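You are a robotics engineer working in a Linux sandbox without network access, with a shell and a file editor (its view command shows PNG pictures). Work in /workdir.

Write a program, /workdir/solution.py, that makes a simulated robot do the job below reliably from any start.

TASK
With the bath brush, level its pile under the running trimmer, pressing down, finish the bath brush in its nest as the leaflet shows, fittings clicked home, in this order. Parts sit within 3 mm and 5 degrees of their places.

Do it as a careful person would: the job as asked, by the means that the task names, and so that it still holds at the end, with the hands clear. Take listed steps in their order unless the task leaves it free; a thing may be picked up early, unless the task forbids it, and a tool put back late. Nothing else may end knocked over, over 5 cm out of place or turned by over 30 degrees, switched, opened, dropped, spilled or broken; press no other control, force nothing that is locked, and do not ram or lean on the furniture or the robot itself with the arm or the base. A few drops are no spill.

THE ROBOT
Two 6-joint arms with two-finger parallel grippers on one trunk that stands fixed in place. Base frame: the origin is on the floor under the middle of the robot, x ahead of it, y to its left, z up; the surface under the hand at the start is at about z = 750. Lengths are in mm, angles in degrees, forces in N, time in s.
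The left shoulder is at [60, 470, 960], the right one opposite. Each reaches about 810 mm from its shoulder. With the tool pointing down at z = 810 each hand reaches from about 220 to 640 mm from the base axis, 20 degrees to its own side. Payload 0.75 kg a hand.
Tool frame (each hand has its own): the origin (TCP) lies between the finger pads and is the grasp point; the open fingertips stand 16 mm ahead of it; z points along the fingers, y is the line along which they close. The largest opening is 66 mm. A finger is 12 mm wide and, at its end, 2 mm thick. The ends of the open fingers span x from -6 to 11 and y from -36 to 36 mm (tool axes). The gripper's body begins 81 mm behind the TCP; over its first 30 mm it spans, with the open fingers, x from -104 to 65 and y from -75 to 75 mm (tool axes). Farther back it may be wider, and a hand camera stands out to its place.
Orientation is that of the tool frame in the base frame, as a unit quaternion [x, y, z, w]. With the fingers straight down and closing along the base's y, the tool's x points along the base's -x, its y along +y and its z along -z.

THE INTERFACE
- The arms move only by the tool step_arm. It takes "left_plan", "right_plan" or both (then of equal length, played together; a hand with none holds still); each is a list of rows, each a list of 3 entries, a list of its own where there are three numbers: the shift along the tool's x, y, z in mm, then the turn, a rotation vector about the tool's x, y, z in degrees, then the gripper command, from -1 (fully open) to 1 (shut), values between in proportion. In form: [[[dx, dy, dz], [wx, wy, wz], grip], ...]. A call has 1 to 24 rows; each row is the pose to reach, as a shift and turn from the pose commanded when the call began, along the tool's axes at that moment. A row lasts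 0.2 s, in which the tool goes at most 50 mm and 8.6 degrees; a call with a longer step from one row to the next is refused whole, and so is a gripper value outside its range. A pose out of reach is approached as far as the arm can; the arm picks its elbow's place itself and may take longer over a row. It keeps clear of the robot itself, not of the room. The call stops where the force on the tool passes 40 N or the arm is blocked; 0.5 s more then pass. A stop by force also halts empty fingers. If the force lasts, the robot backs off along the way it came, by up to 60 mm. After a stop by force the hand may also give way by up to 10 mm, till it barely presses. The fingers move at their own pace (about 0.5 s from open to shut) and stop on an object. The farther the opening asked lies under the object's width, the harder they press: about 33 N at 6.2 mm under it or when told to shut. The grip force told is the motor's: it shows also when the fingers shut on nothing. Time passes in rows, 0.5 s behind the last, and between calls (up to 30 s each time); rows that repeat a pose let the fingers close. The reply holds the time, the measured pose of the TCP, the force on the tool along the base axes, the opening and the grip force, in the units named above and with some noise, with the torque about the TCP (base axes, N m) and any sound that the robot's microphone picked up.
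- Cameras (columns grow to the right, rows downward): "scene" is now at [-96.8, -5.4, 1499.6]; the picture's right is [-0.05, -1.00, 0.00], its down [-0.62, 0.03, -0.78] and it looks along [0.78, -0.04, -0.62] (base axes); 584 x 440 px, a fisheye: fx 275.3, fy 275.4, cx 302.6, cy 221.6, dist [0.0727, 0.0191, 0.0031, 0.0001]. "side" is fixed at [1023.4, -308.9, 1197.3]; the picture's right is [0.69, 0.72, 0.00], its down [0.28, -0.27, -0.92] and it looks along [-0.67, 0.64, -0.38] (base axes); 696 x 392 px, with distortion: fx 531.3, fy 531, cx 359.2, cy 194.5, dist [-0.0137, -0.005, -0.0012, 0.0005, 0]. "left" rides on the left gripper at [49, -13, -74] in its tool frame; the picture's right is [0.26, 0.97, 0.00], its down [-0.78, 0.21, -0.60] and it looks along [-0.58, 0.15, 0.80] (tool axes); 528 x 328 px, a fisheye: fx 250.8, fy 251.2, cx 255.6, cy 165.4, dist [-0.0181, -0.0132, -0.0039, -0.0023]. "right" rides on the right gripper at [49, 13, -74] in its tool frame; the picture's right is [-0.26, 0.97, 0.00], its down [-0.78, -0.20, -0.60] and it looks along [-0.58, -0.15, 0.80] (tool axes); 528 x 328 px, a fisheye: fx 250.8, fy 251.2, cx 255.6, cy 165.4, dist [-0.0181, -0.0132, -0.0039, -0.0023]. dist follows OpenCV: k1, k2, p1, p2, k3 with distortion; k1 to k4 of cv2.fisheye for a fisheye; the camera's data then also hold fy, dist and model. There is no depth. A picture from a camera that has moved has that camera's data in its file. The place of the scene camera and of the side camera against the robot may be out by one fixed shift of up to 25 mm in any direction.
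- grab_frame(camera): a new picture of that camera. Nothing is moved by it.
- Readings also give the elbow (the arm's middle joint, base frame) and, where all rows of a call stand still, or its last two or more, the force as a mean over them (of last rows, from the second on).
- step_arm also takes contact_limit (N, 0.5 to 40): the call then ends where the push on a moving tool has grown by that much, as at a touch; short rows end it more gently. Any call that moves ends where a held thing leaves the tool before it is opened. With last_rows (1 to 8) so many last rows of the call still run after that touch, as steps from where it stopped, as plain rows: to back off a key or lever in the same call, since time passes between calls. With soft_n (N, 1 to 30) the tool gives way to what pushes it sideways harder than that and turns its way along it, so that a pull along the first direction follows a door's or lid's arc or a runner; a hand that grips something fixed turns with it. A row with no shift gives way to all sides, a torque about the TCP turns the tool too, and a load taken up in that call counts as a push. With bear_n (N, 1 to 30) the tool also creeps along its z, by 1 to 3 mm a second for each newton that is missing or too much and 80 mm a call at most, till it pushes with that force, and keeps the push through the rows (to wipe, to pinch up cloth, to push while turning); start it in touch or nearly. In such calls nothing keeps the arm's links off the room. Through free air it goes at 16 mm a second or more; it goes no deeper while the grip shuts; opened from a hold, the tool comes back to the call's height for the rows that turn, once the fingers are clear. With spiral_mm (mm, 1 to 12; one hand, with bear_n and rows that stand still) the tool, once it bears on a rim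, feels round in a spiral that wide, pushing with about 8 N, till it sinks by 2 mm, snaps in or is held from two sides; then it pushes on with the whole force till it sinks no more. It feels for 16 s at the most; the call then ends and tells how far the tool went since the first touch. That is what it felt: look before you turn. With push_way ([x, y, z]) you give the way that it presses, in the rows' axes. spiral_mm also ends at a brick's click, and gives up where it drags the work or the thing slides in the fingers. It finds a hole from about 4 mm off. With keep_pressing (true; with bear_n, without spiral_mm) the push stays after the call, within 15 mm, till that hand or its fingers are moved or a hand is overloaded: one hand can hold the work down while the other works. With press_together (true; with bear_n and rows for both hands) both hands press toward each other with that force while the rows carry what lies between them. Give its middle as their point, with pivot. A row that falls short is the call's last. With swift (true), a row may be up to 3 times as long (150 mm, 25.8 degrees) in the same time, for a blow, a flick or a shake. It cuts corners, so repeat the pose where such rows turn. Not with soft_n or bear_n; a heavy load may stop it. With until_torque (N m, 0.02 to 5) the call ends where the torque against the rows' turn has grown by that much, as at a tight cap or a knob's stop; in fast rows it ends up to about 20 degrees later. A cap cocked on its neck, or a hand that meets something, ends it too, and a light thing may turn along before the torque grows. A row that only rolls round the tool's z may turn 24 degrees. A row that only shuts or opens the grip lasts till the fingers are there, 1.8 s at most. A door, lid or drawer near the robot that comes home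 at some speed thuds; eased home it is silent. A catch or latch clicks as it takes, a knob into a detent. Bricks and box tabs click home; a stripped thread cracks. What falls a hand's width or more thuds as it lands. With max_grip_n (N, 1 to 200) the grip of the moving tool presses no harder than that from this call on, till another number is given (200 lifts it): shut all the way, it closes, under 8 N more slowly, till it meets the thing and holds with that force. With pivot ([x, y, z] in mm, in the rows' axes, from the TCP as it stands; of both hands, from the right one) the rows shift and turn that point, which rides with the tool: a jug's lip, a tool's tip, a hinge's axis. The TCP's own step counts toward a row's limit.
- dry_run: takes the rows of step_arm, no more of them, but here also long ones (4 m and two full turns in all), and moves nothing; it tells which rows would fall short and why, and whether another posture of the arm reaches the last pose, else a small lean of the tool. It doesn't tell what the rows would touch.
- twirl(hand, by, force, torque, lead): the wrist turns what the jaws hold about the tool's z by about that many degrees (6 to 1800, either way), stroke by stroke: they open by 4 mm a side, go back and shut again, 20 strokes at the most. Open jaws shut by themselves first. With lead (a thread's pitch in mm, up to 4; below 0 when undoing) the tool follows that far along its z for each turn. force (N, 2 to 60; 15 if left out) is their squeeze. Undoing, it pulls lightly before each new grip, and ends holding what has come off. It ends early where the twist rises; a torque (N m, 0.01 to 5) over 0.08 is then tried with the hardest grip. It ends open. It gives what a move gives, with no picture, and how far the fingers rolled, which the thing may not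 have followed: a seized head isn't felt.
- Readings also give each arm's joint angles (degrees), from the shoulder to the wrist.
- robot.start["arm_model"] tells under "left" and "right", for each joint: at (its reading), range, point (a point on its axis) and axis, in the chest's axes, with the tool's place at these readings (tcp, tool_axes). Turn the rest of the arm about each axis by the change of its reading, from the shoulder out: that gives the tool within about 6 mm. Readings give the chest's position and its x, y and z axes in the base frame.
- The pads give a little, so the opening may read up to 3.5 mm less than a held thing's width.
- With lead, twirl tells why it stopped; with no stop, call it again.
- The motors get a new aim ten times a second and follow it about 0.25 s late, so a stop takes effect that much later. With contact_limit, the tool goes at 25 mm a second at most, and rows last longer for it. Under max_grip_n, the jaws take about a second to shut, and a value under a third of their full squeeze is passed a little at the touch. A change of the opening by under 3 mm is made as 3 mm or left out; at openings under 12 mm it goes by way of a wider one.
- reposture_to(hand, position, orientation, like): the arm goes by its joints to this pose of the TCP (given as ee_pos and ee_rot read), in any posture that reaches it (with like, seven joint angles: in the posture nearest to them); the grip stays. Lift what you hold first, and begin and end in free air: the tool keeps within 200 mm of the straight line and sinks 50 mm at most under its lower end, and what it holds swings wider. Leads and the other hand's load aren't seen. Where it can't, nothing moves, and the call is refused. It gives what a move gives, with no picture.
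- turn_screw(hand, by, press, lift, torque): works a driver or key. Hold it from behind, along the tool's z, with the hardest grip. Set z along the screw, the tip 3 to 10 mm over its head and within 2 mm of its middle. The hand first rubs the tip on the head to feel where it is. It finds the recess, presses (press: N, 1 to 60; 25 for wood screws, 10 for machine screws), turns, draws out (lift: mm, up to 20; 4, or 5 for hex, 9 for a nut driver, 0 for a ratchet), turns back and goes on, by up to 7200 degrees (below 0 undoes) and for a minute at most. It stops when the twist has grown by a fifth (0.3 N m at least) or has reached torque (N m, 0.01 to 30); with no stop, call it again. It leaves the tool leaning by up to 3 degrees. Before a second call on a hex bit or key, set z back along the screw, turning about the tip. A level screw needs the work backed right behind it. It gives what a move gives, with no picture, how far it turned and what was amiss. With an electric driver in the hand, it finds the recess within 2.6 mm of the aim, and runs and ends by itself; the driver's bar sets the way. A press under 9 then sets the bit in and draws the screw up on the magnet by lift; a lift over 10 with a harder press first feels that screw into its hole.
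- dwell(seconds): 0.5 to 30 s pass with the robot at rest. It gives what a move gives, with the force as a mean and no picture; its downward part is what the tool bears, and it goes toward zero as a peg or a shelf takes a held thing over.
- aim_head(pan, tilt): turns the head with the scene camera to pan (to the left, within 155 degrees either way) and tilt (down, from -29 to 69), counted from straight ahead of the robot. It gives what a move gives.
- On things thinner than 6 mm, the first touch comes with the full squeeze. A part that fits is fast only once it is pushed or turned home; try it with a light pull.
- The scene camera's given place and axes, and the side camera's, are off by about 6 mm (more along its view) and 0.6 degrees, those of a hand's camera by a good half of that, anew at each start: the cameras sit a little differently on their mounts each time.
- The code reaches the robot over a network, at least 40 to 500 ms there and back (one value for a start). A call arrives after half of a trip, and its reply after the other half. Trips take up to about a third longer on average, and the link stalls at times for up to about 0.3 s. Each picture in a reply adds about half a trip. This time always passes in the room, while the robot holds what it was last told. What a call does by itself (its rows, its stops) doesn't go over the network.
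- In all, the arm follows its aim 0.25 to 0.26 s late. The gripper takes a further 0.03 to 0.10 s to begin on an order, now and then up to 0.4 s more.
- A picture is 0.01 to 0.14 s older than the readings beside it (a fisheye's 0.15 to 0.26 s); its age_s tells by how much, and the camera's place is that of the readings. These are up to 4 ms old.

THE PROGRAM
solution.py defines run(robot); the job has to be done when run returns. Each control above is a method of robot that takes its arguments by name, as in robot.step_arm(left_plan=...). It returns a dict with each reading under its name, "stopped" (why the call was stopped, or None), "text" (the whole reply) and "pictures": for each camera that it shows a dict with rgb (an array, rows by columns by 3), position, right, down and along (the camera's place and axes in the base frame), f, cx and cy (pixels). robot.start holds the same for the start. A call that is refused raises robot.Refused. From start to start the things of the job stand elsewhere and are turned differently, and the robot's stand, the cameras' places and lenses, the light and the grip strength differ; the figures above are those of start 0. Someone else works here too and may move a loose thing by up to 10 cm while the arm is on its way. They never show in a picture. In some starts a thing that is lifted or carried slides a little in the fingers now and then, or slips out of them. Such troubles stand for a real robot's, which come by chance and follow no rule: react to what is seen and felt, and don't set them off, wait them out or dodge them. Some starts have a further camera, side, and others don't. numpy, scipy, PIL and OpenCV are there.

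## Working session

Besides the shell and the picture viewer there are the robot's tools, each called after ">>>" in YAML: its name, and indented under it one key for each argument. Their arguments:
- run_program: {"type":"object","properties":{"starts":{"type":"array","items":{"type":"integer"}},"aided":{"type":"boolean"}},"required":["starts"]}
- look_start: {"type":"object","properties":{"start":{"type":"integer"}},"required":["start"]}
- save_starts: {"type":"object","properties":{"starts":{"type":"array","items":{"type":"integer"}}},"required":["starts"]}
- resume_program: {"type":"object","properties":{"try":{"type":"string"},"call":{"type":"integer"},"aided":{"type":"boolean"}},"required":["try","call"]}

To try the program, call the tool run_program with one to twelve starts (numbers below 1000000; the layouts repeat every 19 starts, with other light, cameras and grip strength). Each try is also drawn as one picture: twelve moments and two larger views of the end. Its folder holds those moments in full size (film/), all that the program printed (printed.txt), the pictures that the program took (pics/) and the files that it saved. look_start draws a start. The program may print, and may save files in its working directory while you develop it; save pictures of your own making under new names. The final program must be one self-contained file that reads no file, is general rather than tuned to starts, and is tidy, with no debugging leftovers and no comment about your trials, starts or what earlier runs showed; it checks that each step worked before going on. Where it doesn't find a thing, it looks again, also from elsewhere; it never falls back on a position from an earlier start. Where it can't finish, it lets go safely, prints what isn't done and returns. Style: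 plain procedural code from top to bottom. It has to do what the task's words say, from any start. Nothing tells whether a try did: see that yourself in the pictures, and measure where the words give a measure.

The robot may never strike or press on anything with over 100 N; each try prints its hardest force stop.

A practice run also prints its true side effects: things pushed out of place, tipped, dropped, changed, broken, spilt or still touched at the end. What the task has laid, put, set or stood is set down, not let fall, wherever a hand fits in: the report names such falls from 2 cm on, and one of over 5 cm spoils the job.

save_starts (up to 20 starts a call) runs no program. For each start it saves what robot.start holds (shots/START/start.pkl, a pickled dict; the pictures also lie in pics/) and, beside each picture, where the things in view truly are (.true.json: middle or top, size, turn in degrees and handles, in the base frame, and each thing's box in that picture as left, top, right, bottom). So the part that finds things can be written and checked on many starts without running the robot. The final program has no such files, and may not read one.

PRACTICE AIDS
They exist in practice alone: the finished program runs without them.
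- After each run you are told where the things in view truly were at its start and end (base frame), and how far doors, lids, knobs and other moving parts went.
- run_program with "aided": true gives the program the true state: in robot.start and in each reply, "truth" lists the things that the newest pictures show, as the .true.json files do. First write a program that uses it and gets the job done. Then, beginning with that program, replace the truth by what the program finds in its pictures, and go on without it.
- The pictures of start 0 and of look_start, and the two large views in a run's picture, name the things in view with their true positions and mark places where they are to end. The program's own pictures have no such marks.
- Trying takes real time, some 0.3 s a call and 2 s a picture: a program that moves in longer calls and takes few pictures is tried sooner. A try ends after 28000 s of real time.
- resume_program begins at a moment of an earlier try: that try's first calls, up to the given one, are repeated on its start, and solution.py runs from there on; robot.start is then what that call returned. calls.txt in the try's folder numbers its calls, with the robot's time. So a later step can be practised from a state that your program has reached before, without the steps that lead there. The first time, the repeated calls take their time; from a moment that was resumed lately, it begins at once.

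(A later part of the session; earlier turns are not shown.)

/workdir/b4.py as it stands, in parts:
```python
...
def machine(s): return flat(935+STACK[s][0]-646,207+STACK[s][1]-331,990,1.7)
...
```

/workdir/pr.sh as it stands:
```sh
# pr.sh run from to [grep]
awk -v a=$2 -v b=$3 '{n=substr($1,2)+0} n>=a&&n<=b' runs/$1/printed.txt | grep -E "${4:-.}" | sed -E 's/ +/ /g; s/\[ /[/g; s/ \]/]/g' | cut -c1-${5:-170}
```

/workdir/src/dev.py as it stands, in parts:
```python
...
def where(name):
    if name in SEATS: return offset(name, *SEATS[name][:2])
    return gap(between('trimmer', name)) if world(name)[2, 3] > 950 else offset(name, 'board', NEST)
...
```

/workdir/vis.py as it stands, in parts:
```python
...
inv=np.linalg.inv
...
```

View /tmp/m.jpg

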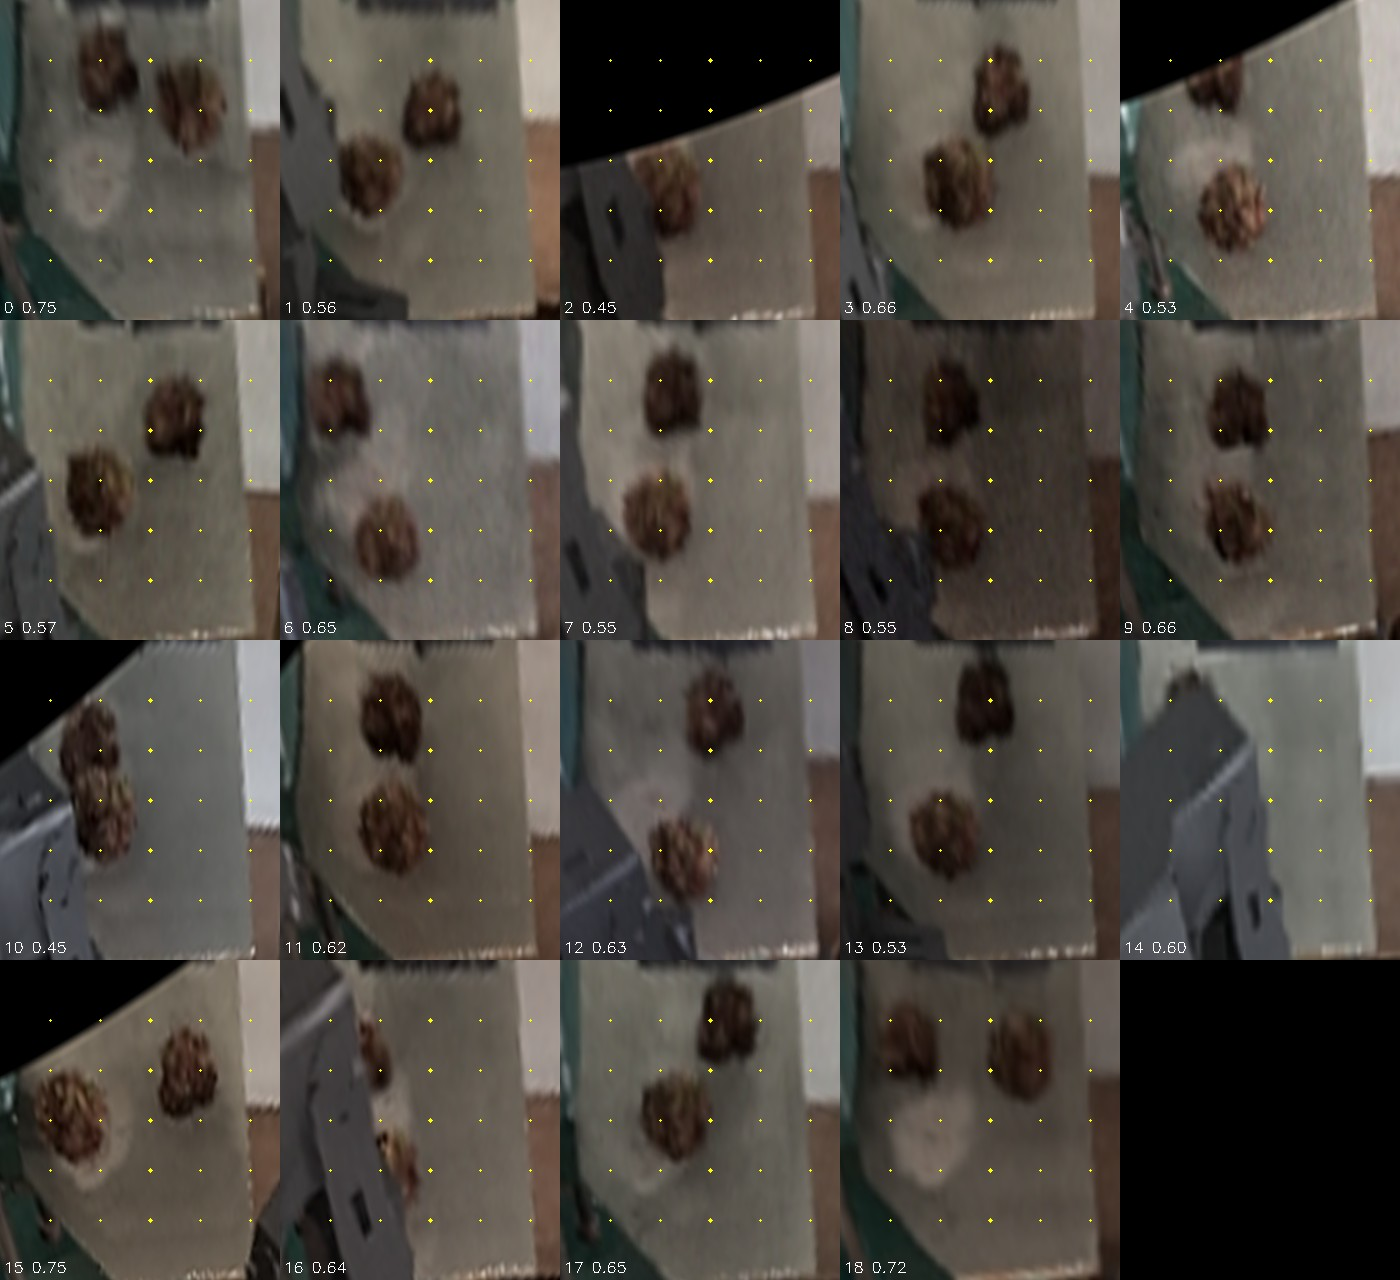

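```bash
cd /workdir; cat > w4.py <<'EOF'
import numpy as np,sys
from numpy.linalg import norm
from b4 import machine
np.set_printoptions(precision=0,suppress=True,linewidth=200)
TABLE=np.array([[-231.8,-107],[-245.8,35.5],[-135.6,132.2],[146,133.7],[143,-83]])
E=np.roll(TABLE,-1,0)-TABLE; N=E[:,::-1]*(1,-1)/norm(E,axis=1)[:,None]
cx=lambda a: np.asarray(a,float)[...,0]+1j*np.asarray(a,float)[...,1]
back=lambda W:(((W[...,None]-cx(TABLE))*cx(N).conj()).real).min(-1)
L=np.array([(-51,-41,-15,43),(-120,58,-52,-2),(-128,42,-39,60),(-133,27,-39,-11),(-152,36,-18,53),(-117,46,-40,-25),(-165,39,-25,89),(-140,48,-17,38),(-153,37,-26,41),(-148,31,-37,31),(-120,45,-39,57),(-131,29,-22,38),(-165,24,-19,-3),(-137,42,-6,4),(-111,49,-17,78),(-100,76,-55,-38),(-150,45,-35,68),(-100,32,-5,-18),(-38,-30,-25,80)],float)
rng=np.random.default_rng(0); M=8; K=19*M; lay=np.arange(K)//M
W0=cx(L.reshape(19,2,2))[lay]+cx(rng.normal(size=(K,2,2))*2)
sh=cx([(np.linalg.inv(machine(n))@(60,470,960,1))[:2] for n in range(19)])[lay]
err=cx(rng.normal(size=(K,2))*(2,4)); kap=rng.uniform(.15,.45,(K,1)); R=np.array([29,26.])
def sim(path):
    path=cx(path); W=W0.copy(); u=sh-path[0]; u/=abs(u)
    P=[path[0]+u*b for b in np.arange(135,0,-4)]+[p+0*u for a,b in zip(path,path[1:]) for p in np.linspace(a,b,int(abs(b-a)/4)+2)[:-1]]+[path[-1]+0*u]; jam=np.zeros(K); low=back(W)
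    for p0,p1 in zip(P,P[1:]):
        p=(p1+err)[:,None]; u=sh[:,None]-p; u/=abs(u); v=(p1-p0)[:,None]; t=np.clip(((W-p)*u.conj()).real,0,250)
        for c,r in ((p,41),(p+t*u,np.interp(t,(175,250),(17,45))),(None,R[::-1]),(82+4j,5)):
            if c is None: c=W[:,::-1]; m=abs(W-p)>abs(c-p)
            else: m=1
            d=abs(W-c); n=(W-c)/d; pen=np.maximum(r+R-d,0)*m*(low>0)
            W=W+n*pen+1j*n*np.clip(kap*(v*(1j*n).conj()).real,-.9*pen,.9*pen)
        jam=np.maximum(jam,np.maximum(41+R-abs(W-p),(W.imag+R-135)*(W.real>-140)).max(1)); low=np.minimum(low,back(W))
    return W,low,jam
def cost(path):
    W,low,jam=sim(path); return 100*np.clip((12-low)/20,0,1).max(1).mean()+200*np.clip((jam-2)/8,0,1).mean()+norm(np.diff(path,axis=0),axis=1).sum()/60
def show(path):
    W,low,jam=sim(path); print(np.round(path).astype(int).tolist(),round(cost(path),1),'\n drop',(low.min(1)<2).reshape(19,M).sum(1),'\n jam ',(jam>5).reshape(19,M).sum(1))
if sys.argv[1]!='o':
    for a in sys.argv[1:]: show(np.array(eval(a),float))
    if 0: print(sim(eval(a))[0][::M].round())
else:
    for a in sys.argv[2:]:
        best=np.array(eval(a),float); c=cost(best)
        for k in range(900):
            d=rng.normal(size=best.shape)*rng.choice([4,12,25])*(rng.random(len(best))<.4)[:,None]; d[-1]=0; p=best+d; p[0,1]=min(p[0,1],55); p[0,0]=-113+.53*(p[0,1]-50); p[:,1]=np.clip(p[:,1],np.where(p[:,0]>-60,-24,-50),55); p[:,0]=np.minimum(p[:,0],37)
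            cc=cost(p)
            if cc<c: best,c=p,cc
        show(best)
EOF
export OPENBLAS_NUM_THREADS=1; python w4.py "[(-113,50),(37,-22)]" "[(-113,50),(-107,40),(-108,-2),(-60,-12),(-25,-12),(5,-4),(22,10),(37,30)]" "[(-113,50),(37,30)]" "[(-160,-40),(-60,-24),(37,-22)]"; (python w4.py o "[(-113,50),(-80,30),(-50,20),(-20,0),(37,-22)]" "[(-160,-40),(-100,-30),(-50,-20),(-20,-20),(37,-22)]" > /tmp/o1 & python w4.py o "[(-113,50),(-80,40),(-50,40),(-20,30),(37,30)]" "[(-113,50),(-108,0),(-50,-12),(0,0),(37,30)]"; wait; cat /tmp/o1)
```

```text
[[-113, 50], [37, -22]] 25.3 
 drop [0 2 1 3 0 7 0 1 0 0 4 0 0 1 1 0 0 6 0] 
 jam  [0 2 1 1 0 1 0 0 0 2 1 0 0 0 0 0 0 0 0]
[[-113, 50], [-107, 40], [-108, -2], [-60, -12], [-25, -12], [5, -4], [22, 10], [37, 30]] 14.0 
 drop [0 0 0 0 0 3 0 0 0 0 0 0 0 0 0 0 0 0 0] 
 jam  [0 0 0 0 0 0 0 0 0 0 1 0 5 0 2 0 0 0 0]
[[-113, 50], [37, 30]] 8.1 
 drop [0 0 0 0 0 2 0 0 0 0 0 0 0 0 0 0 0 0 0] 
 jam  [0 0 0 0 0 0 0 1 0 2 0 1 0 0 0 0 0 0 0]
[[-160, -40], [-60, -24], [37, -22]] 11.3 
 drop [1 0 0 0 0 0 0 0 0 0 0 0 0 0 0 0 0 0 0] 
 jam  [0 0 0 1 0 2 0 0 0 0 0 0 0 0 0 0 0 4 0]
[[-111, 54], [-103, 13], [-36, 34], [9, 31], [37, 30]] 4.5 
 drop [0 0 0 0 0 2 0 0 0 0 0 0 0 0 0 0 0 0 0] 
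 jam  [0 0 0 0 0 0 0 0 0 0 0 0 0 0 0 0 0 0 0]
[[-111, 54], [-104, 12], [-50, 30], [-28, 33], [37, 30]] 4.2 
 drop [0 0 0 0 0 2 0 0 0 0 0 0 0 0 0 0 0 0 0] 
 jam  [0 0 0 0 0 0 0 0 0 0 0 0 0 0 0 0 0 0 0]
[[-112, 52], [-68, 26], [14, 31], [-32, 3], [37, -22]] 13.7 
 drop [0 0 1 2 0 4 0 0 0 0 2 0 0 0 0 0 0 1 0] 
 jam  [0 0 0 0 0 0 0 0 0 2 0 0 0 0 0 0 0 1 0]
[[-159, -37], [-93, -36], [-70, -14], [-44, -13], [37, -22]] 6.3 
 drop [2 0 0 0 0 0 0 0 0 0 0 0 0 0 0 0 0 0 0] 
 jam  [0 0 0 0 0 0 0 0 0 0 0 0 0 0 0 0 0 0 0]
```

```bash
cd /workdir; export OPENBLAS_NUM_THREADS=1; E="(-25,-14),(5,-3),(22,15),(37,40)"; R="(-25,-14),(37,-18)"; python w4.py "[(-159,-37),(-93,-36),(-66,-16),$E]" "[(-159,-37),(-93,-36),(-66,-16),$R]" "[(-159,-37),(-66,-18),$R]" "[(-152,-24),(-66,-18),$R]" "[(-112,52),(-138,3),(-66,-16),$E]" "[(-112,52),(-152,-24),(-66,-18),$E]" "[(-112,52),(-145,-10),(-66,-16),$E]" "[(-112,52),(-145,-10),(-66,-16),$R]" "[(-112,52),(-138,3),(-90,20),(-66,-16),$E]"  "[(-125,66),(-145,-10),(-66,-16),$E]" "[(-125,66),(-145,-10),(-66,-16),$R]"; bash pr.sh 043_start233 81 90 "TEXT|drive" 130;  grep "seek leaf" runs/043_start233/printed.txt; grep "left hand out of reach" runs/*/printed.txt | cut -c1-300 | tail -3
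```

```text
[[-159, -37], [-93, -36], [-66, -16], [-25, -14], [5, -3], [22, 15], [37, 40]] 220.2 
 drop [0 6 7 0 2 2 7 7 3 2 6 0 0 2 8 1 5 0 0] 
 jam  [0 8 8 8 8 8 8 8 8 8 8 8 8 8 8 8 8 8 0]
[[-159, -37], [-93, -36], [-66, -16], [-25, -14], [37, -18]] 6.6 
 drop [0 0 0 0 0 0 0 0 0 0 0 0 0 0 0 0 0 0 0] 
 jam  [0 0 0 0 0 1 0 0 0 0 0 0 0 0 0 0 0 0 0]
[[-159, -37], [-66, -18], [-25, -14], [37, -18]] 11.1 
 drop [2 0 0 0 0 0 0 0 0 0 0 0 0 0 0 0 0 0 0] 
 jam  [0 0 0 4 0 0 0 0 0 0 0 0 0 0 0 0 0 0 0]
[[-152, -24], [-66, -18], [-25, -14], [37, -18]] 14.7 
 drop [2 0 0 0 0 0 0 0 0 0 0 0 0 0 0 0 0 0 0] 
 jam  [0 0 0 6 0 0 0 0 0 0 0 0 0 0 0 0 0 0 0]
[[-112, 52], [-138, 3], [-66, -16], [-25, -14], [5, -3], [22, 15], [37, 40]] 30.7 
 drop [0 0 0 0 0 0 0 0 0 0 0 0 0 0 1 0 0 0 0] 
 jam  [0 2 1 1 0 3 0 0 0 0 3 0 2 0 2 6 0 3 0]
[[-112, 52], [-152, -24], [-66, -18], [-25, -14], [5, -3], [22, 15], [37, 40]] 44.1 
 drop [0 0 0 1 0 0 1 0 1 1 0 0 0 2 6 0 0 0 0] 
 jam  [0 3 1 6 0 0 0 1 0 0 2 0 0 1 6 6 0 0 0]
[[-112, 52], [-145, -10], [-66, -16], [-25, -14], [5, -3], [22, 15], [37, 40]] 34.3 
 drop [0 0 0 0 0 0 0 0 0 0 0 0 0 0 4 0 0 0 0] 
 jam  [0 2 0 2 0 0 0 1 0 0 1 0 1 0 5 6 0 3 0]
[[-112, 52], [-145, -10], [-66, -16], [-25, -14], [37, -18]] 27.6 
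 drop [5 0 1 0 0 1 0 0 0 0 0 3 0 0 0 1 1 2 0] 
 jam  [0 0 0 1 0 0 0 1 0 0 1 0 2 0 0 0 0 3 0]
[[-112, 52], [-138, 3], [-90, 20], [-66, -16], [-25, -14], [5, -3], [22, 15], [37, 40]] 27.8 
 drop [0 0 0 0 0 0 0 0 0 0 0 0 0 0 0 0 0 0 0] 
 jam  [0 0 0 0 0 3 0 0 0 1 0 0 4 0 1 6 0 2 0]
[[-125, 66], [-145, -10], [-66, -16], [-25, -14], [5, -3], [22, 15], [37, 40]] 37.8 
 drop [0 0 0 0 0 0 0 0 0 0 0 0 0 0 4 0 0 0 0] 
 jam  [0 2 1 2 0 0 0 0 0 0 3 0 1 0 4 8 0 2 0]
[[-125, 66], [-145, -10], [-66, -16], [-25, -14], [37, -18]] 30.4 
 drop [5 0 1 0 0 1 0 2 0 0 0 1 0 4 0 1 1 3 0] 
 jam  [0 0 1 1 0 0 0 0 0 0 3 0 2 0 0 0 0 2 0]
[81 137s] drive l [665 102 1004] miss [0.4 -1.1 3.] F [-10 7 2] w 33.4 q [33 37 81 -3 -23 0] push [0. -0.3 -0.5]
[82 141s] drive l [712 92 1005] miss [1. -0.3 2.9] F [-12 6 1] w 33.4 q [31 46 64 -4 -15 2] push [0.3 -0.1 -0.5]
[85 144s] drive l [711 93 1005] miss [-0.1 0.4 2.8] F [13 -7 0] w 33.4 q [32 45 64 -2 -15 -1] push [0. 0. -2.5]
[86 147s] drive l [742 87 1004] miss [-2.4 -3.9 2.3] F [-12 7 4] w 33.4 q [31 53 50 -4 -8 2] push [0.6 -0. -2.5]
[87 151s] drive l [771 94 1001] miss [-0.8 -1.8 -1.2] F [-12 6 10] w 34.1 q [29 61 34 -4 1 1] push [1.3 0.3 -8.]
[88 151s] TEXT stopped in row 3 (left hand): the force on the tool passed its limit at 40 N (the readings are from after the stop)
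[88 152s] drive l [773 96 999] miss [-13.1 -16.9 -2.8] F [14 -10 1] w 34.4 q [29 62 32 -2 2 -1] push [0.9 1. -8.]
[22 31s] seek leaflet 0.6 [306.1 472.9 750.    0.    0.    5.6]
runs/038_start9/printed.txt:[45 73s]    TEXT left hand out of reach, approached as far as the arm can: row 1 (row 1: the arm would meet the other arm; short by 33.0 mm and 4.0 degrees)
runs/038_start9/printed.txt:[46 74s]    TEXT left hand out of reach, approached as far as the arm can: row 1 (row 1: the arm would meet the other arm; short by 30.0 mm and 4.0 degrees)
runs/044_start0/printed.txt:[51 68s]    TEXT left hand out of reach, approached as far as the arm can: row 11 (row 11: the arm can't take that pose from this posture; short by 13.0 mm and 1.0 degrees)
```

```bash
cd /workdir && wc -l src/* && cat src/p1_shapes.py
```

```text
   93 src/dev.py
  207 src/p1_shapes.py
  306 src/p2_see.py
  299 src/p3_move.py
   80 src/p4_start.py
  372 src/p5_job.py
 1357 total
"""Level the pile of a bath brush under the trimmer, then finish the brush in its nest.

Wire models of the things are fitted to the edges in the pictures. One Kalman filter holds
their poses together with the errors of the arms and cameras. The arms are moved by their
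joints, with sag, friction and the wanted push added to each command.
Lengths are in mm, angles in degrees and forces in N; a pose is a 4 x 4 matrix.
"""
import cv2
import numpy as np
from numpy.linalg import inv, norm
from scipy.spatial import ConvexHull
from scipy.spatial.transform import Rotation as Rot

RAD = np.pi / 180
HANDS = ('left', 'right')
SIDE = {'left': -1.0, 'right': 1.0}
BENCH_Z, BOARD_Z, TRIMMER_Z = 750.0, 766.0, 990.0
S = {}  # all that is known during a run


class Trouble(Exception):
    """A step cannot be done."""


class Lost(Trouble):
    """A part is not where it should be."""


# ---------------------------------------------------------------- poses

def frame(p=(0, 0, 0), R=np.eye(3)):
    p = np.asarray(p, float)
    T = np.zeros(np.broadcast_shapes(p.shape[:-1], R.shape[:-2]) + (4, 4))
    T[..., :3, :3], T[..., :3, 3], T[..., 3, 3] = R, p, 1
    return T


def turn(axes, *angles):
    angles = np.stack(np.broadcast_arrays(*angles), -1).astype(float)
    R = Rot.from_euler(axes, angles.reshape(-1, len(axes)), degrees=True).as_matrix()
    return frame(R=R.reshape(angles.shape[:-1] + (3, 3)))


def flat(x=0.0, y=0.0, z=0.0, yaw=0.0):
    return frame(np.stack(np.broadcast_arrays(x, y, z), -1)) @ turn('Z', yaw)


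def up(dz):
    return flat(z=dz)


def nudge(d):
    return frame(d[:3], Rot.from_rotvec(d[3:] * RAD).as_matrix())


def gap(T):
    return np.r_[T[:3, 3], Rot.from_matrix(T[:3, :3]).as_rotvec() / RAD]


def put(T, P):
    return np.asarray(P, float) @ T[:3, :3].T + T[:3, 3]


def heading(v):
    return np.arctan2(v[1], v[0]) / RAD


def lean(T):
    return np.arccos(np.clip(T[..., 2, 2], -1, 1)) / RAD


def grid(*values):
    return [a.ravel() for a in np.meshgrid(*values)]


def adjoint(T):
    """Takes a small motion in the axes of T to the axes that T is given in."""
    A = np.zeros((6, 6))
    A[:3, :3] = A[3:, 3:] = T[:3, :3]
    A[:3, 3:] = np.cross(T[:3, 3], T[:3, :3].T).T * RAD
    return A


# ---------------------------------------------------------------- shapes

def ring(r, z, x=0.0, y=0.0, n=32):
    a = np.arange(n) * 2 * np.pi / n
    return np.c_[x + r * np.cos(a), y + r * np.sin(a), np.full(n, float(z))]


def rect(x0, x1, y0, y1, z):
    return np.array([[x0, y0, z], [x1, y0, z], [x1, y1, z], [x0, y1, z]], float)


def solid(tone, *points):
    """A convex body. Its outline is sought in that tone; with no tone it only hides others."""
    v = np.vstack(points).astype(float)
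    hull = ConvexHull(v)
    edges, faces = [], []
    for f, (corners, neighbours) in enumerate(zip(hull.simplices, hull.neighbors)):
        for k, g in enumerate(neighbours):
            if g > f and hull.equations[f, :3] @ hull.equations[g, :3] < 0.99999:
                edges.append(np.delete(corners, k))
                faces.append(hull.equations[[f, g]])
    planes = np.unique(hull.equations.round(4), axis=0)
    return dict(tone=tone, v=v, e=np.array(edges), faces=np.array(faces), planes=planes)


def box(tone, x0, x1, y0, y1, z0, z1):
    return solid(tone, rect(x0, x1, y0, y1, z0), rect(x0, x1, y0, y1, z1))


def post(tone, r, z0, z1, x=0.0, y=0.0, n=32):
    return solid(tone, ring(r, z0, x, y, n), ring(r, z1, x, y, n))


def mark(tone, v, closed=True):
    """A line or the rim of a hole on a face."""
    i = np.arange(len(v) if closed else len(v) - 1)
    return dict(tone=tone, v=v, e=np.c_[i, (i + 1) % len(v)])


def finger(side):
    """A finger, from the middle of its tip's inner edge."""
    tip = [[5.05, 0, 0], [-5.05, 0, 0], [5.05, 1, 0], [-5.05, 1, 0],
           [8.12, 1.62, -15], [8.12, 7.32, -15], [-10.27, 1.39, -15], [-10.27, 5.2, -15]]
    blade = [[8.5, 1.2, -14.6], [8.5, 7.7, -14.6], [-10.7, 1, -14.6], [-10.7, 5.6, -14.6],
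             [15.5, 5.5, -50.8], [15.5, 22.4, -50.8], [-28.7, 6.3, -67.8], [-28.7, 20, -67.8]]
    knuckle = [ring(8.6, y, 14.7, -66.8, 12)[:, [0, 2, 1]] for y in (5, 26)]
    knuckle.append([[13.7, 4, -47], [13.7, 20, -47], [-10, 4, -52], [-30.4, 5, -66], [-30.4, 26, -66]])
    mirror = np.array([1, side, 1])
    return [solid('dark', mirror * tip), solid(None, mirror * blade), solid(None, mirror * np.vstack(knuckle)),
            box(None, -21, 17, 5 * side, 26 * side, -97, -67)]


NEST = flat(-165.1, -54.8)
PINS = put(NEST, [(x, side * y, 0) for x, y in ((-33.8, 33.7), (33.8, 33.7), (165.6, 22.6)) for side in (-1, 1)])
HANDLE_END, HANDLE_TOP = 195.5, 18.0
PAD_X, GRIP_X, RIVET_PITCH, EYELET_X = 64.0, 124.3, 27.5, 181.6
TABLE = np.array([[-231.8, -107, 0], [-245.8, 35.5, 0], [-135.6, 132.2, 0], [146, 133.7, 0], [143, -83, 0]])
TOMMY_BAR = np.array([[-169, 127, 57], [-180, 192, 57], [-131, 192, 57], [-131, 127, 57]])
CARD = np.array([[0, -208, 4], [0, 208, 4], [151, 208, 264], [151, -208, 264]])

# What the things look like. The origin of a loose part is the middle of its foot (the brush:
# of its head), that of the board lies in its top, that of the trimmer on its table under the drum.
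LOOKS = {
    'finger -': finger(-1),
    'finger +': finger(1),
    'board': [box('wood', -229, 229, -109, 109, -16, 0), box('dark', 74.7, 214.5, -4.8, 89.9, 0, 8),
              mark('line', put(NEST, ring(41.7, 0.4, n=64))),
              mark('line', put(NEST, rect(38, 194.6, -16.7, 16.7, 0.4)), closed=False)]
             + [post('grey', 3.6, 0, 7, x, y) for x, y, _ in PINS],
    'brush': [box('blue', 38, 195.1, -16.7, 16.7, 0, HANDLE_TOP), post('blue', 41.6, 0, 18),
              solid(None, ring(38, 16), ring(47, 46)),
              mark('dark', ring(3.8, HANDLE_TOP, PAD_X)), mark('dark', ring(5.45, HANDLE_TOP, EYELET_X))]
             + [mark('dark', ring(3.0, HANDLE_TOP, GRIP_X + k * RIVET_PITCH)) for k in (-1, 0, 1)],
    'grip': [box('brown', -41.6, 41.6, -12, 12, 0, 11)]
            + [mark('dark', ring(3.25, 11, k * RIVET_PITCH)) for k in (-1, 0, 1)],
    'rivet': [post('brass', 5.7, 22.8, 27.6), post('brass', 2.75, 0, 22.8), mark('brass', ring(5.7, 27.6))],
    'pad': [post('red', 9.7, 11.7, 19.5), post('red', 3.5, 0, 11.7)],
    'eyelet': [post('any', 9, 17.3, 22.4), post('steel', 5.3, 0, 17.3),
               mark('dark', ring(3.1, 22.4)), mark('grey', ring(9.05, 22.4))],
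    'loop': [solid('light', *[ring(8.8 + 2.2 * np.cos(a), 2.2 * np.sin(a), 0, 24.5)[:, [0, 2, 1]]
                              for a in np.linspace(-np.pi / 2, np.pi / 2, 7)]),
             post('light', 5.85, 14, 16), post('light', 3, 0, 14)],
    'trimmer': [solid('any', TABLE, TABLE - (0, 0, 5)),
                solid('dark', *[ring(20, y, 0, 54)[:, [0, 2, 1]] for y in (-66, 66)]),
                box('dark', -34, 25, -84, 84, 76, 104.5), box('light', -65.8, 23, -105, 88, 104.5, 111.7),
                box('any', -131.7, 130, 126.2, 203, 27.8, 85), post('red', 10.6, -185, 146.5, -109.5, 177.3),
                box('green', -128.8, 130, 145.5, 212.5, 146.5, 167.7), post('green', 36, -186, -6, -28.7, 4),
                post('green', 90, 20.7, 153, -12.4, 318.3), post('dark', 84.6, -120, 20.7, -12.4, 318.3),
                solid('green', *[ring(r, z, 9.3, 177.8) for r, z in ((62, 237), (66, 243), (62, 249))]),
                solid('dark', *[ring(15.3, x, 13.6, 218)[:, [2, 0, 1]] for x in (159, 167)]),
                post(None, 44, -240, -56, -285, 132.5)],
    'leaflet': [solid('light', CARD, CARD + (2, 0, -1))],
}

# What the arms have to keep clear of. The stacks of brushes stand at the trimmer's foot.
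BULK = {
    'room': [box(None, -900, 2000, -2000, 2000, 0, BENCH_Z), box(None, -400, 175, -700, 700, 0, 836),
             box(None, -200, -20, -90, 90, 0, 1600)]
            + [post(None, 85, 0, 1000, 60, y, 8) for y in (-470, 470)],
    'board': [box(None, -230, 230, -110, 110, -40, 0), box(None, 75, 215, -5, 90, -20, 8)]
             + [post(None, 4, -20, 7, x, y, 8) for x, y, _ in PINS],
    'leaflet': [solid(None, CARD, CARD * (1.15, 1, 0))],
    'trimmer': [solid(None, TABLE, TABLE - (0, 0, 12)), box(None, -66, 30, -110, 130, 80, 115),
                box(None, -131, 130, 126, 205, 28, 250), solid(None, TOMMY_BAR, TOMMY_BAR + (0, 0, 10)),
                post(None, 13, -240, 28, -105, 176, 8), post(None, 98, -240, 160, -12, 318, 8),
                post(None, 48, -240, -56, -285, 132.5, 8), post(None, 48, -240, -104, -289, 318, 8),
                post(None, 48, -240, -194, -335, 8, 8), box(None, -235, 200, -420, 420, -240, -150)],
    'brush': [post(None, 48, 0, 46, n=8), box(None, 0, 196, -17, 17, 0, HANDLE_TOP)],
    'grip': [box(None, -42, 42, -12, 12, 0, 11)],
    'rivet': [post(None, 6, 0, 28, n=8)],
    'pad': [post(None, 10, 0, 20, n=8)],
    'eyelet': [post(None, 9, 0, 23, n=8)],
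    'loop': [box(None, -11, 11, -5, 5, 0, 36)],
}

# Where the parts are first looked for, in the axes of the board.
LAID_OUT = {'brush': (-164.5, 52.4), 'grip': (144.8, -54.8), 'rivet 1': (95, 15), 'rivet 2': (145, 15),
            'rivet 3': (195, 15), 'pad': (95, 70), 'eyelet': (145, 70), 'loop': (195, 70)}


def kind(name):
    return name[-8:] if 'finger' in name else name.split()[0]
```

```bash
cd /workdir && cat src/p2_see.py
```

```text
# ---------------------------------------------------------------- edges in a picture

# A thing stands out from what lies behind it in one of these mixes of red, green and blue.
TONES = {'any': [(0, 0, 0)], 'line': [(0, 0, 0)], 'dark': [(-.5, -.5, -.5)], 'light': [(.3, .5, .7)],
         'blue': [(-1, 0, 1)], 'wood': [(1, 0, -1)], 'brown': [(0, -1, -.6)], 'red': [(1, -1, 0)],
         'green': [(-1.5, 1.5, 0)], 'grey': [(-1, 0, 1.3)], 'brass': [(.6, .3, -1.7), (.5, .1, 0)],
         'steel': [(1.6, 0, -.8), (.3, .5, .7)]}


def bend(pic, t):
    k, t2 = pic['dist'], np.minimum(t * t, 1.8)
    return 1 + t2 * (k[0] + t2 * (k[1] + t2 * (k[2] + t2 * k[3])))


def project(pic, X):
    """Pixels of points given in the axes of a fisheye camera."""
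    r = np.hypot(X[..., 0], X[..., 1]) + 1e-9
    t = np.minimum(np.arctan2(r, X[..., 2]), 1.35)
    d = t * bend(pic, t) / r
    return np.stack([pic['f'] * X[..., 0] * d + pic['cx'], pic['fy'] * X[..., 1] * d + pic['cy']], -1)


def on_level(pic, uv, z):
    """Where the rays of pixels meet the level z."""
    x, y = (uv[..., 0] - pic['cx']) / pic['f'], (uv[..., 1] - pic['cy']) / pic['fy']
    t = d = np.hypot(x, y) + 1e-9
    for _ in range(10):
        t = d / bend(pic, t)
    T = world(pic['camera'])
    ray = np.stack([x / d * np.sin(t), y / d * np.sin(t), np.cos(t)], -1) @ T[:3, :3].T
    return T[:3, 3] + ray * (z - T[2, 3]) / np.minimum(ray[..., 2:], -1e-3)


def hidden(part, eye, P):
    normals = part['planes'][:, :3]
    a, b = normals @ eye + part['planes'][:, 3] + 0.15, (P - eye) @ normals.T
    t = -a / np.where(b == 0, 1e-9, b)
    return np.where(b < 0, t, 0).max(1) < np.where(b >= 0, t, 1).min(1, initial=1)


def contour(pic, part, T):
    """Points a few pixels apart on the contour of a part, with their pixels and outward normals."""
    v, e, eye = put(T, part['v']), part['e'], inv(T)[:, 3]
    if 'faces' in part:
        front = part['faces'] @ eye > 0
        e = e[front[:, 0] != front[:, 1]]
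    t = np.linspace(0, 1, 17)[:, None]
    fine = v[e[:, 0], None] * (1 - t) + v[e[:, 1], None] * t
    fine /= norm(fine, axis=2, keepdims=True)
    arc = np.r_[0, np.cumsum(norm(np.diff(fine, axis=1), axis=2))] * pic['f']
    t, i = np.modf(np.interp(np.arange(1, arc[-1], np.clip(arc[-1] / 50, 2, 4)), arc, np.arange(len(arc)) / 16))
    a, b = v[e[i.astype(int)].T]
    X = a + (b - a) * t[:, None]
    uv = project(pic, X)
    n = (project(pic, X + (b - a) * 1e-3) - uv)[:, ::-1] * (1, -1)
    inward = project(pic, X + (v.mean(0) - X) * 1e-3) - uv
    n *= np.where((inward * n).sum(1) > 0, -1, 1)[:, None] / (norm(n, axis=1)[:, None] + 1e-12)
    return X, uv, n


def outline(pic, names):
    """The points of the named things' contours that should show in the picture."""
    back = inv(world(pic['camera']))
    poses = {name: back @ world(name) for name in S['shown']}
    rows = []
    for name in names:
        for part in LOOKS[kind(name)]:
            if part['tone']:
                X, uv, n = contour(pic, part, poses[name])
                rows.append((X, uv, n) + tuple(np.full(len(X), a) for a in (name, part['tone'], len(rows))))
    o = dict(zip(('X', 'uv', 'n', 'name', 'tone', 'part'), map(np.concatenate, zip(*rows))))
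    size = np.array(pic['rgb'].shape[1::-1])
    ok = (o['X'][:, 2] > 0.58 * norm(o['X'], axis=1)) & ((o['uv'] > 4) & (o['uv'] < size - 5)).all(1)
    for name, T in poses.items():
        T = inv(T)
        P = put(T, o['X'])
        for part in LOOKS[kind(name)]:
            if 'planes' in part:
                ok[ok] = ~hidden(part, T[:3, 3], P[ok])
    return {key: value[ok] for key, value in o.items()}


def edges(pic, o, reach):
    """For each point of an outline: how far out the best edge lies (pixels), and how clear it is."""
    s = np.arange(-reach - 2, reach + 2.01, 0.5)
    profile = 0
    for k in (-1.5, 0, 1.5):
        m = np.float32((o['uv'] + o['n'][:, ::-1] * (k, -k))[:, None] + s[:, None] * o['n'][:, None])
        profile = profile + cv2.remap(pic['smooth'], m, None, cv2.INTER_LINEAR, borderMode=cv2.BORDER_REPLICATE) / 3
    fall, s = profile[:, 2:-6] - profile[:, 6:-2], s[5:-5]
    sig = (np.array([(TONES[tone] * 2)[:2] for tone in o['tone']]) @ fall.transpose(0, 2, 1)).max(1)
    plain, line = o['tone'] == 'any', o['tone'] == 'line'
    sig[plain] = norm(fall[plain], axis=2)
    light = profile[line].sum(2)
    sig[line] = np.minimum(light[:, :-8], light[:, 8:]) - light[:, 4:-4]
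    sig /= profile.mean((1, 2))[:, None] + 30
    a, b, c = sig[:, :-2], sig[:, 1:-1], sig[:, 2:]
    merit = np.sqrt(np.maximum(b, 0)) * ((b >= a) & (b > c)) * np.exp(-0.5 * (s / reach) ** 2)
    best = np.arange(len(merit)), merit.argmax(1)
    a, b, c = a[best], b[best], c[best]
    off = s[best[1]] + 0.25 * np.clip((a - c) / np.minimum(a - 2 * b + c, -1e-9), -1, 1)
    return off, np.clip((b - 0.04) / 0.10, 0, 1) * (merit[best] > 0)


def nearness(pic, tone):
    """Half-size maps for 12 directions: how near an edge of that tone lies."""
    if tone not in pic:
        img = cv2.GaussianBlur(pic['smooth'], (0, 0), 0.7)
        level = cv2.blur(img.mean(2), (9, 9)) + 30
        g = img @ np.float32([(1 / 3,) * 3] if tone in ('any', 'line') else TONES[tone]).T
        gx, gy, xx, xy, yy = (np.atleast_3d(cv2.Sobel(g, -1, *order)) / level[..., None]
                              for order in ((1, 0), (0, 1), (2, 0), (1, 1), (0, 2)))
        maps = []
        for u, v, _ in ring(1, 0, n=12).tolist():
            m = -gx * u - gy * v
            if tone == 'line':
                m = 2 * (xx * u * u + 2 * xy * u * v + yy * v * v) - abs(m)
            else:
                m = (abs(m) if tone == 'any' else m) - abs(gx * v - gy * u)
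            m = cv2.dilate(np.clip((m.max(2) - 0.08) / 0.2, 0, 1), np.ones((5, 5)))[::2, ::2]
            m = cv2.GaussianBlur(m, (0, 0), 1.3) - 0.6 * cv2.blur(m, (17, 17))
            maps.append(np.pad(m[1:-1, 1:-1], 1))
        pic[tone] = np.array(maps)
    return pic[tone]


def search(pic, o, T, spread, n=1000):
    """The motion (in the axes T, drawn with that covariance) that lays an outline best on the edges."""
    rng = S['rng']
    some = rng.permutation(len(o['X']))[:150]
    tones, tone = np.unique(o['tone'][some], return_inverse=True)
    maps = np.array([nearness(pic, t) for t in tones])
    way = np.round(heading(o['n'][some].T) / 30).astype(int) % 12
    P, root = put(inv(T), o['X'][some]), np.linalg.cholesky(spread)
    draws = np.vstack([np.zeros(6), rng.normal(size=(2 * n, 6))])
    for k in range(6):
        d = draws @ root.T
        R = T[:3, :3] @ Rot.from_rotvec(d[:, 3:] * RAD).as_matrix()
        X = np.float32(P @ R.transpose(0, 2, 1) + put(T, d[:, :3])[:, None])
        uv = np.clip(project(pic, X) / 2 + 0.5, 0, np.array(maps.shape[:1:-1]) - 1).astype(int)
        merit = maps[tone, way, uv[..., 1], uv[..., 0]].mean(1) - 0.003 * (draws ** 2).sum(1)
        best = draws[np.argsort(-merit)[:40]]
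        draws = np.vstack([best, rng.choice(best, n) + rng.normal(size=(n, 6)) * 0.5 * 0.62 ** k])
    return root @ best[0]


# ---------------------------------------------------------------- what is where

def place(name, parent, T, sd=(0,) * 6):
    """Enter a pose in the filter, or start it afresh: T in its parent's axes, unsure by sd in its own."""
    if name in S['nodes']:
        at = S['nodes'][name]['at']
    else:
        at = slice(len(S['x']), len(S['x']) + 6)
        S['x'], S['cov'] = np.pad(S['x'], (0, 6)), np.pad(S['cov'], (0, 6))
    S['nodes'][name] = dict(parent=parent, T=T, at=at)
    S['x'][at] = S['cov'][at] = S['cov'][:, at] = 0
    doubt(name, sd)
    if kind(name) in LOOKS and name not in S['shown']:
        S['shown'].append(name)


def doubt(name, sd, keep=1.0, axes=np.eye(4)):
    """Make a pose less sure by sd, which counts in the given axes (seen from its own)."""
    at, root = S['nodes'][name]['at'], adjoint(axes) * sd
    S['x'][at] *= keep
    S['cov'][at] *= keep
    S['cov'][:, at] *= keep
    S['cov'][at, at] += root @ root.T


def belief():
    return {key: S[key].copy() for key in ('nodes', 'x', 'cov', 'shown')}


def restore(kept):
    S.update({key: value.copy() for key, value in kept.items()})


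def local(name):
    node = S['nodes'][name]
    x = S['x'][node['at']]
    if name.endswith('joints'):
        return arm(kind(name), S['q'][kind(name)] + x)
    return node['T'] @ nudge(x)


def world(name):
    return np.eye(4) if name == 'room' else world(S['nodes'][name]['parent']) @ local(name)


def between(a, b):
    return inv(world(a)) @ world(b)


def rides_on(name, other):
    return name == other or name != 'room' and rides_on(S['nodes'][name]['parent'], other)


def riders(name):
    return [other for other in S['shown'] if rides_on(other, name)]


def twists(name):
    """How the pose moves, in the room's axes, with each entry of the filter's state."""
    if name == 'room':
        return np.zeros((6, len(S['x'])))
    node = S['nodes'][name]
    J, A = twists(node['parent']), adjoint(world(name))
    if name.endswith('joints'):
        A = A @ jacobian(kind(name), S['q'][kind(name)] + S['x'][node['at']])
    J[:, node['at']] = A
    return J


def align(pic, name, n=1000):
    """Lay a thing, with all that rides on it, roughly on the picture."""
    o = outline(pic, riders(name))
    if len(o['X']) >= 8:
        J = adjoint(inv(world(name))) @ (twists(name) - twists(pic['camera']))
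        spread = J @ S['cov'] @ J.T + 1e-6 * np.eye(6)
        d = search(pic, o, between(pic['camera'], name), spread, n)
        S['x'] += S['cov'] @ J.T @ np.linalg.solve(spread, d)


def fit(pic, names=None, rough=(), n=1000, loosen=(0,) * 6, reach=6):
    """Update the filter from a picture. Tells for each thing what share of its outline was found."""
    names, prior, cov = names or S['shown'], S['x'].copy(), S['cov']
    for name in rough:
        align(pic, name, n)
        doubt(name, loosen)
    for reach in [r for r in (8, 6, 4, 3, 2, 2) if rough or r <= reach]:
        o = outline(pic, names)
        if len(o['X']) < 8:
            S['x'] = prior
            return dict.fromkeys(names, 0.0)
        off, clear = edges(pic, o, reach)
        g = np.stack([((project(pic, o['X'] + e / 100) - o['uv']) * o['n']).sum(1) * 100 for e in np.eye(3)], 1)
        G = np.c_[g, np.cross(o['X'], g) * RAD] @ adjoint(inv(world(pic['camera'])))
        weight = clear / (1 + (off / (0.3 * reach)) ** 2) / max(1, reach / 3) ** 2
        weight /= 1 + np.bincount(o['part'])[o['part']] / 25
        A, b, eye = np.zeros_like(cov), 0, twists(pic['camera'])
        for name in np.unique(o['name']):
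            m, J = o['name'] == name, twists(name) - eye
            # Blur and glare shift all edges of a part alike.
            alike = (o['part'][m] == o['part'][m, None]) * weight[m]
            GW = G[m].T * weight[m] @ (np.eye(m.sum()) - alike / (alike.sum(1, keepdims=True) + 3))
            A += J.T @ GW @ G[m] @ J
            b = b + J.T @ GW @ off[m]
        after = np.linalg.solve(np.eye(len(cov)) + cov @ A, cov)
        S['x'] = prior + after @ (b + A @ (S['x'] - prior))
    S['cov'] = (after + after.T) / 2
    found = clear * (abs(off) < 1.3)
    return {name: found[o['name'] == name].sum() / max(8, (o['name'] == name).sum()) for name in names}


def camera_pose(pic):
    axes = np.array([pic['right'], pic['down'], pic['along']], float).T
    return frame(pic['position'], Rot.from_matrix(axes).as_matrix())


def picture(camera):
    reply = S['robot'].grab_frame(camera=camera)
    listen(reply)
    pic = dict(reply['pictures'][camera], camera=camera + ' camera')
    pic['dist'] = [float(k) for k in pic['dist']]
    pic['smooth'] = cv2.GaussianBlur(np.float32(pic['rgb']), (0, 0), 0.7)
    if camera in HANDS:
        note_pose(camera, camera_pose(pic) @ inv(frame(TIPS) @ S['nodes'][pic['camera']]['T']), S['q'][camera])
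    else:
        S['nodes'][pic['camera']]['T'] = camera_pose(pic)
    return pic


def patches(pic, colour, z):
    """The largest near patches of a colour, as poses on the level z with x along their length."""
    img = pic['smooth']
    bright = img[img.sum(2) > np.percentile(img.sum(2), 75)]
    r, g, b = (img / np.median(bright, axis=0)).transpose(2, 0, 1)
    mask = {'blue': (b > 1.35 * r + 0.03) & (b > 1.15 * g), 'green': (g > 1.3 * r + 0.02) & (g > 0.95 * b)}[colour]
    _, label, stats, _ = cv2.connectedComponentsWithStats(
        cv2.morphologyEx(np.uint8(mask), cv2.MORPH_OPEN, np.ones((3, 3))))
    poses = []
    for k in 1 + np.argsort(-stats[1:, cv2.CC_STAT_AREA])[:4]:
        P = on_level(pic, np.argwhere(label == k)[:, ::-1], z)
        middle, (length, width), yaw = cv2.minAreaRect(np.float32(P[:, :2]))
        if norm(middle) < 1300:
            poses.append(flat(*middle, z, yaw + 90 * (width > length)))
    return poses


def seek(pic, name, guesses, sd, enough, parent='room', n=1000):
    """Try a thing at several poses and keep the one that fits best. Tells how well."""
    before, best, best_share = belief(), None, -1
    for T in guesses:
        place(name, parent, inv(world(parent)) @ T, sd)
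        share = np.mean(list(fit(pic, riders(name), [name], n, 5 * np.array(sd)).values()))
        if share > best_share:
            best, best_share = belief(), share
        restore(before)
        if share > enough:
            break
    restore(best or before)
    return best_share
```

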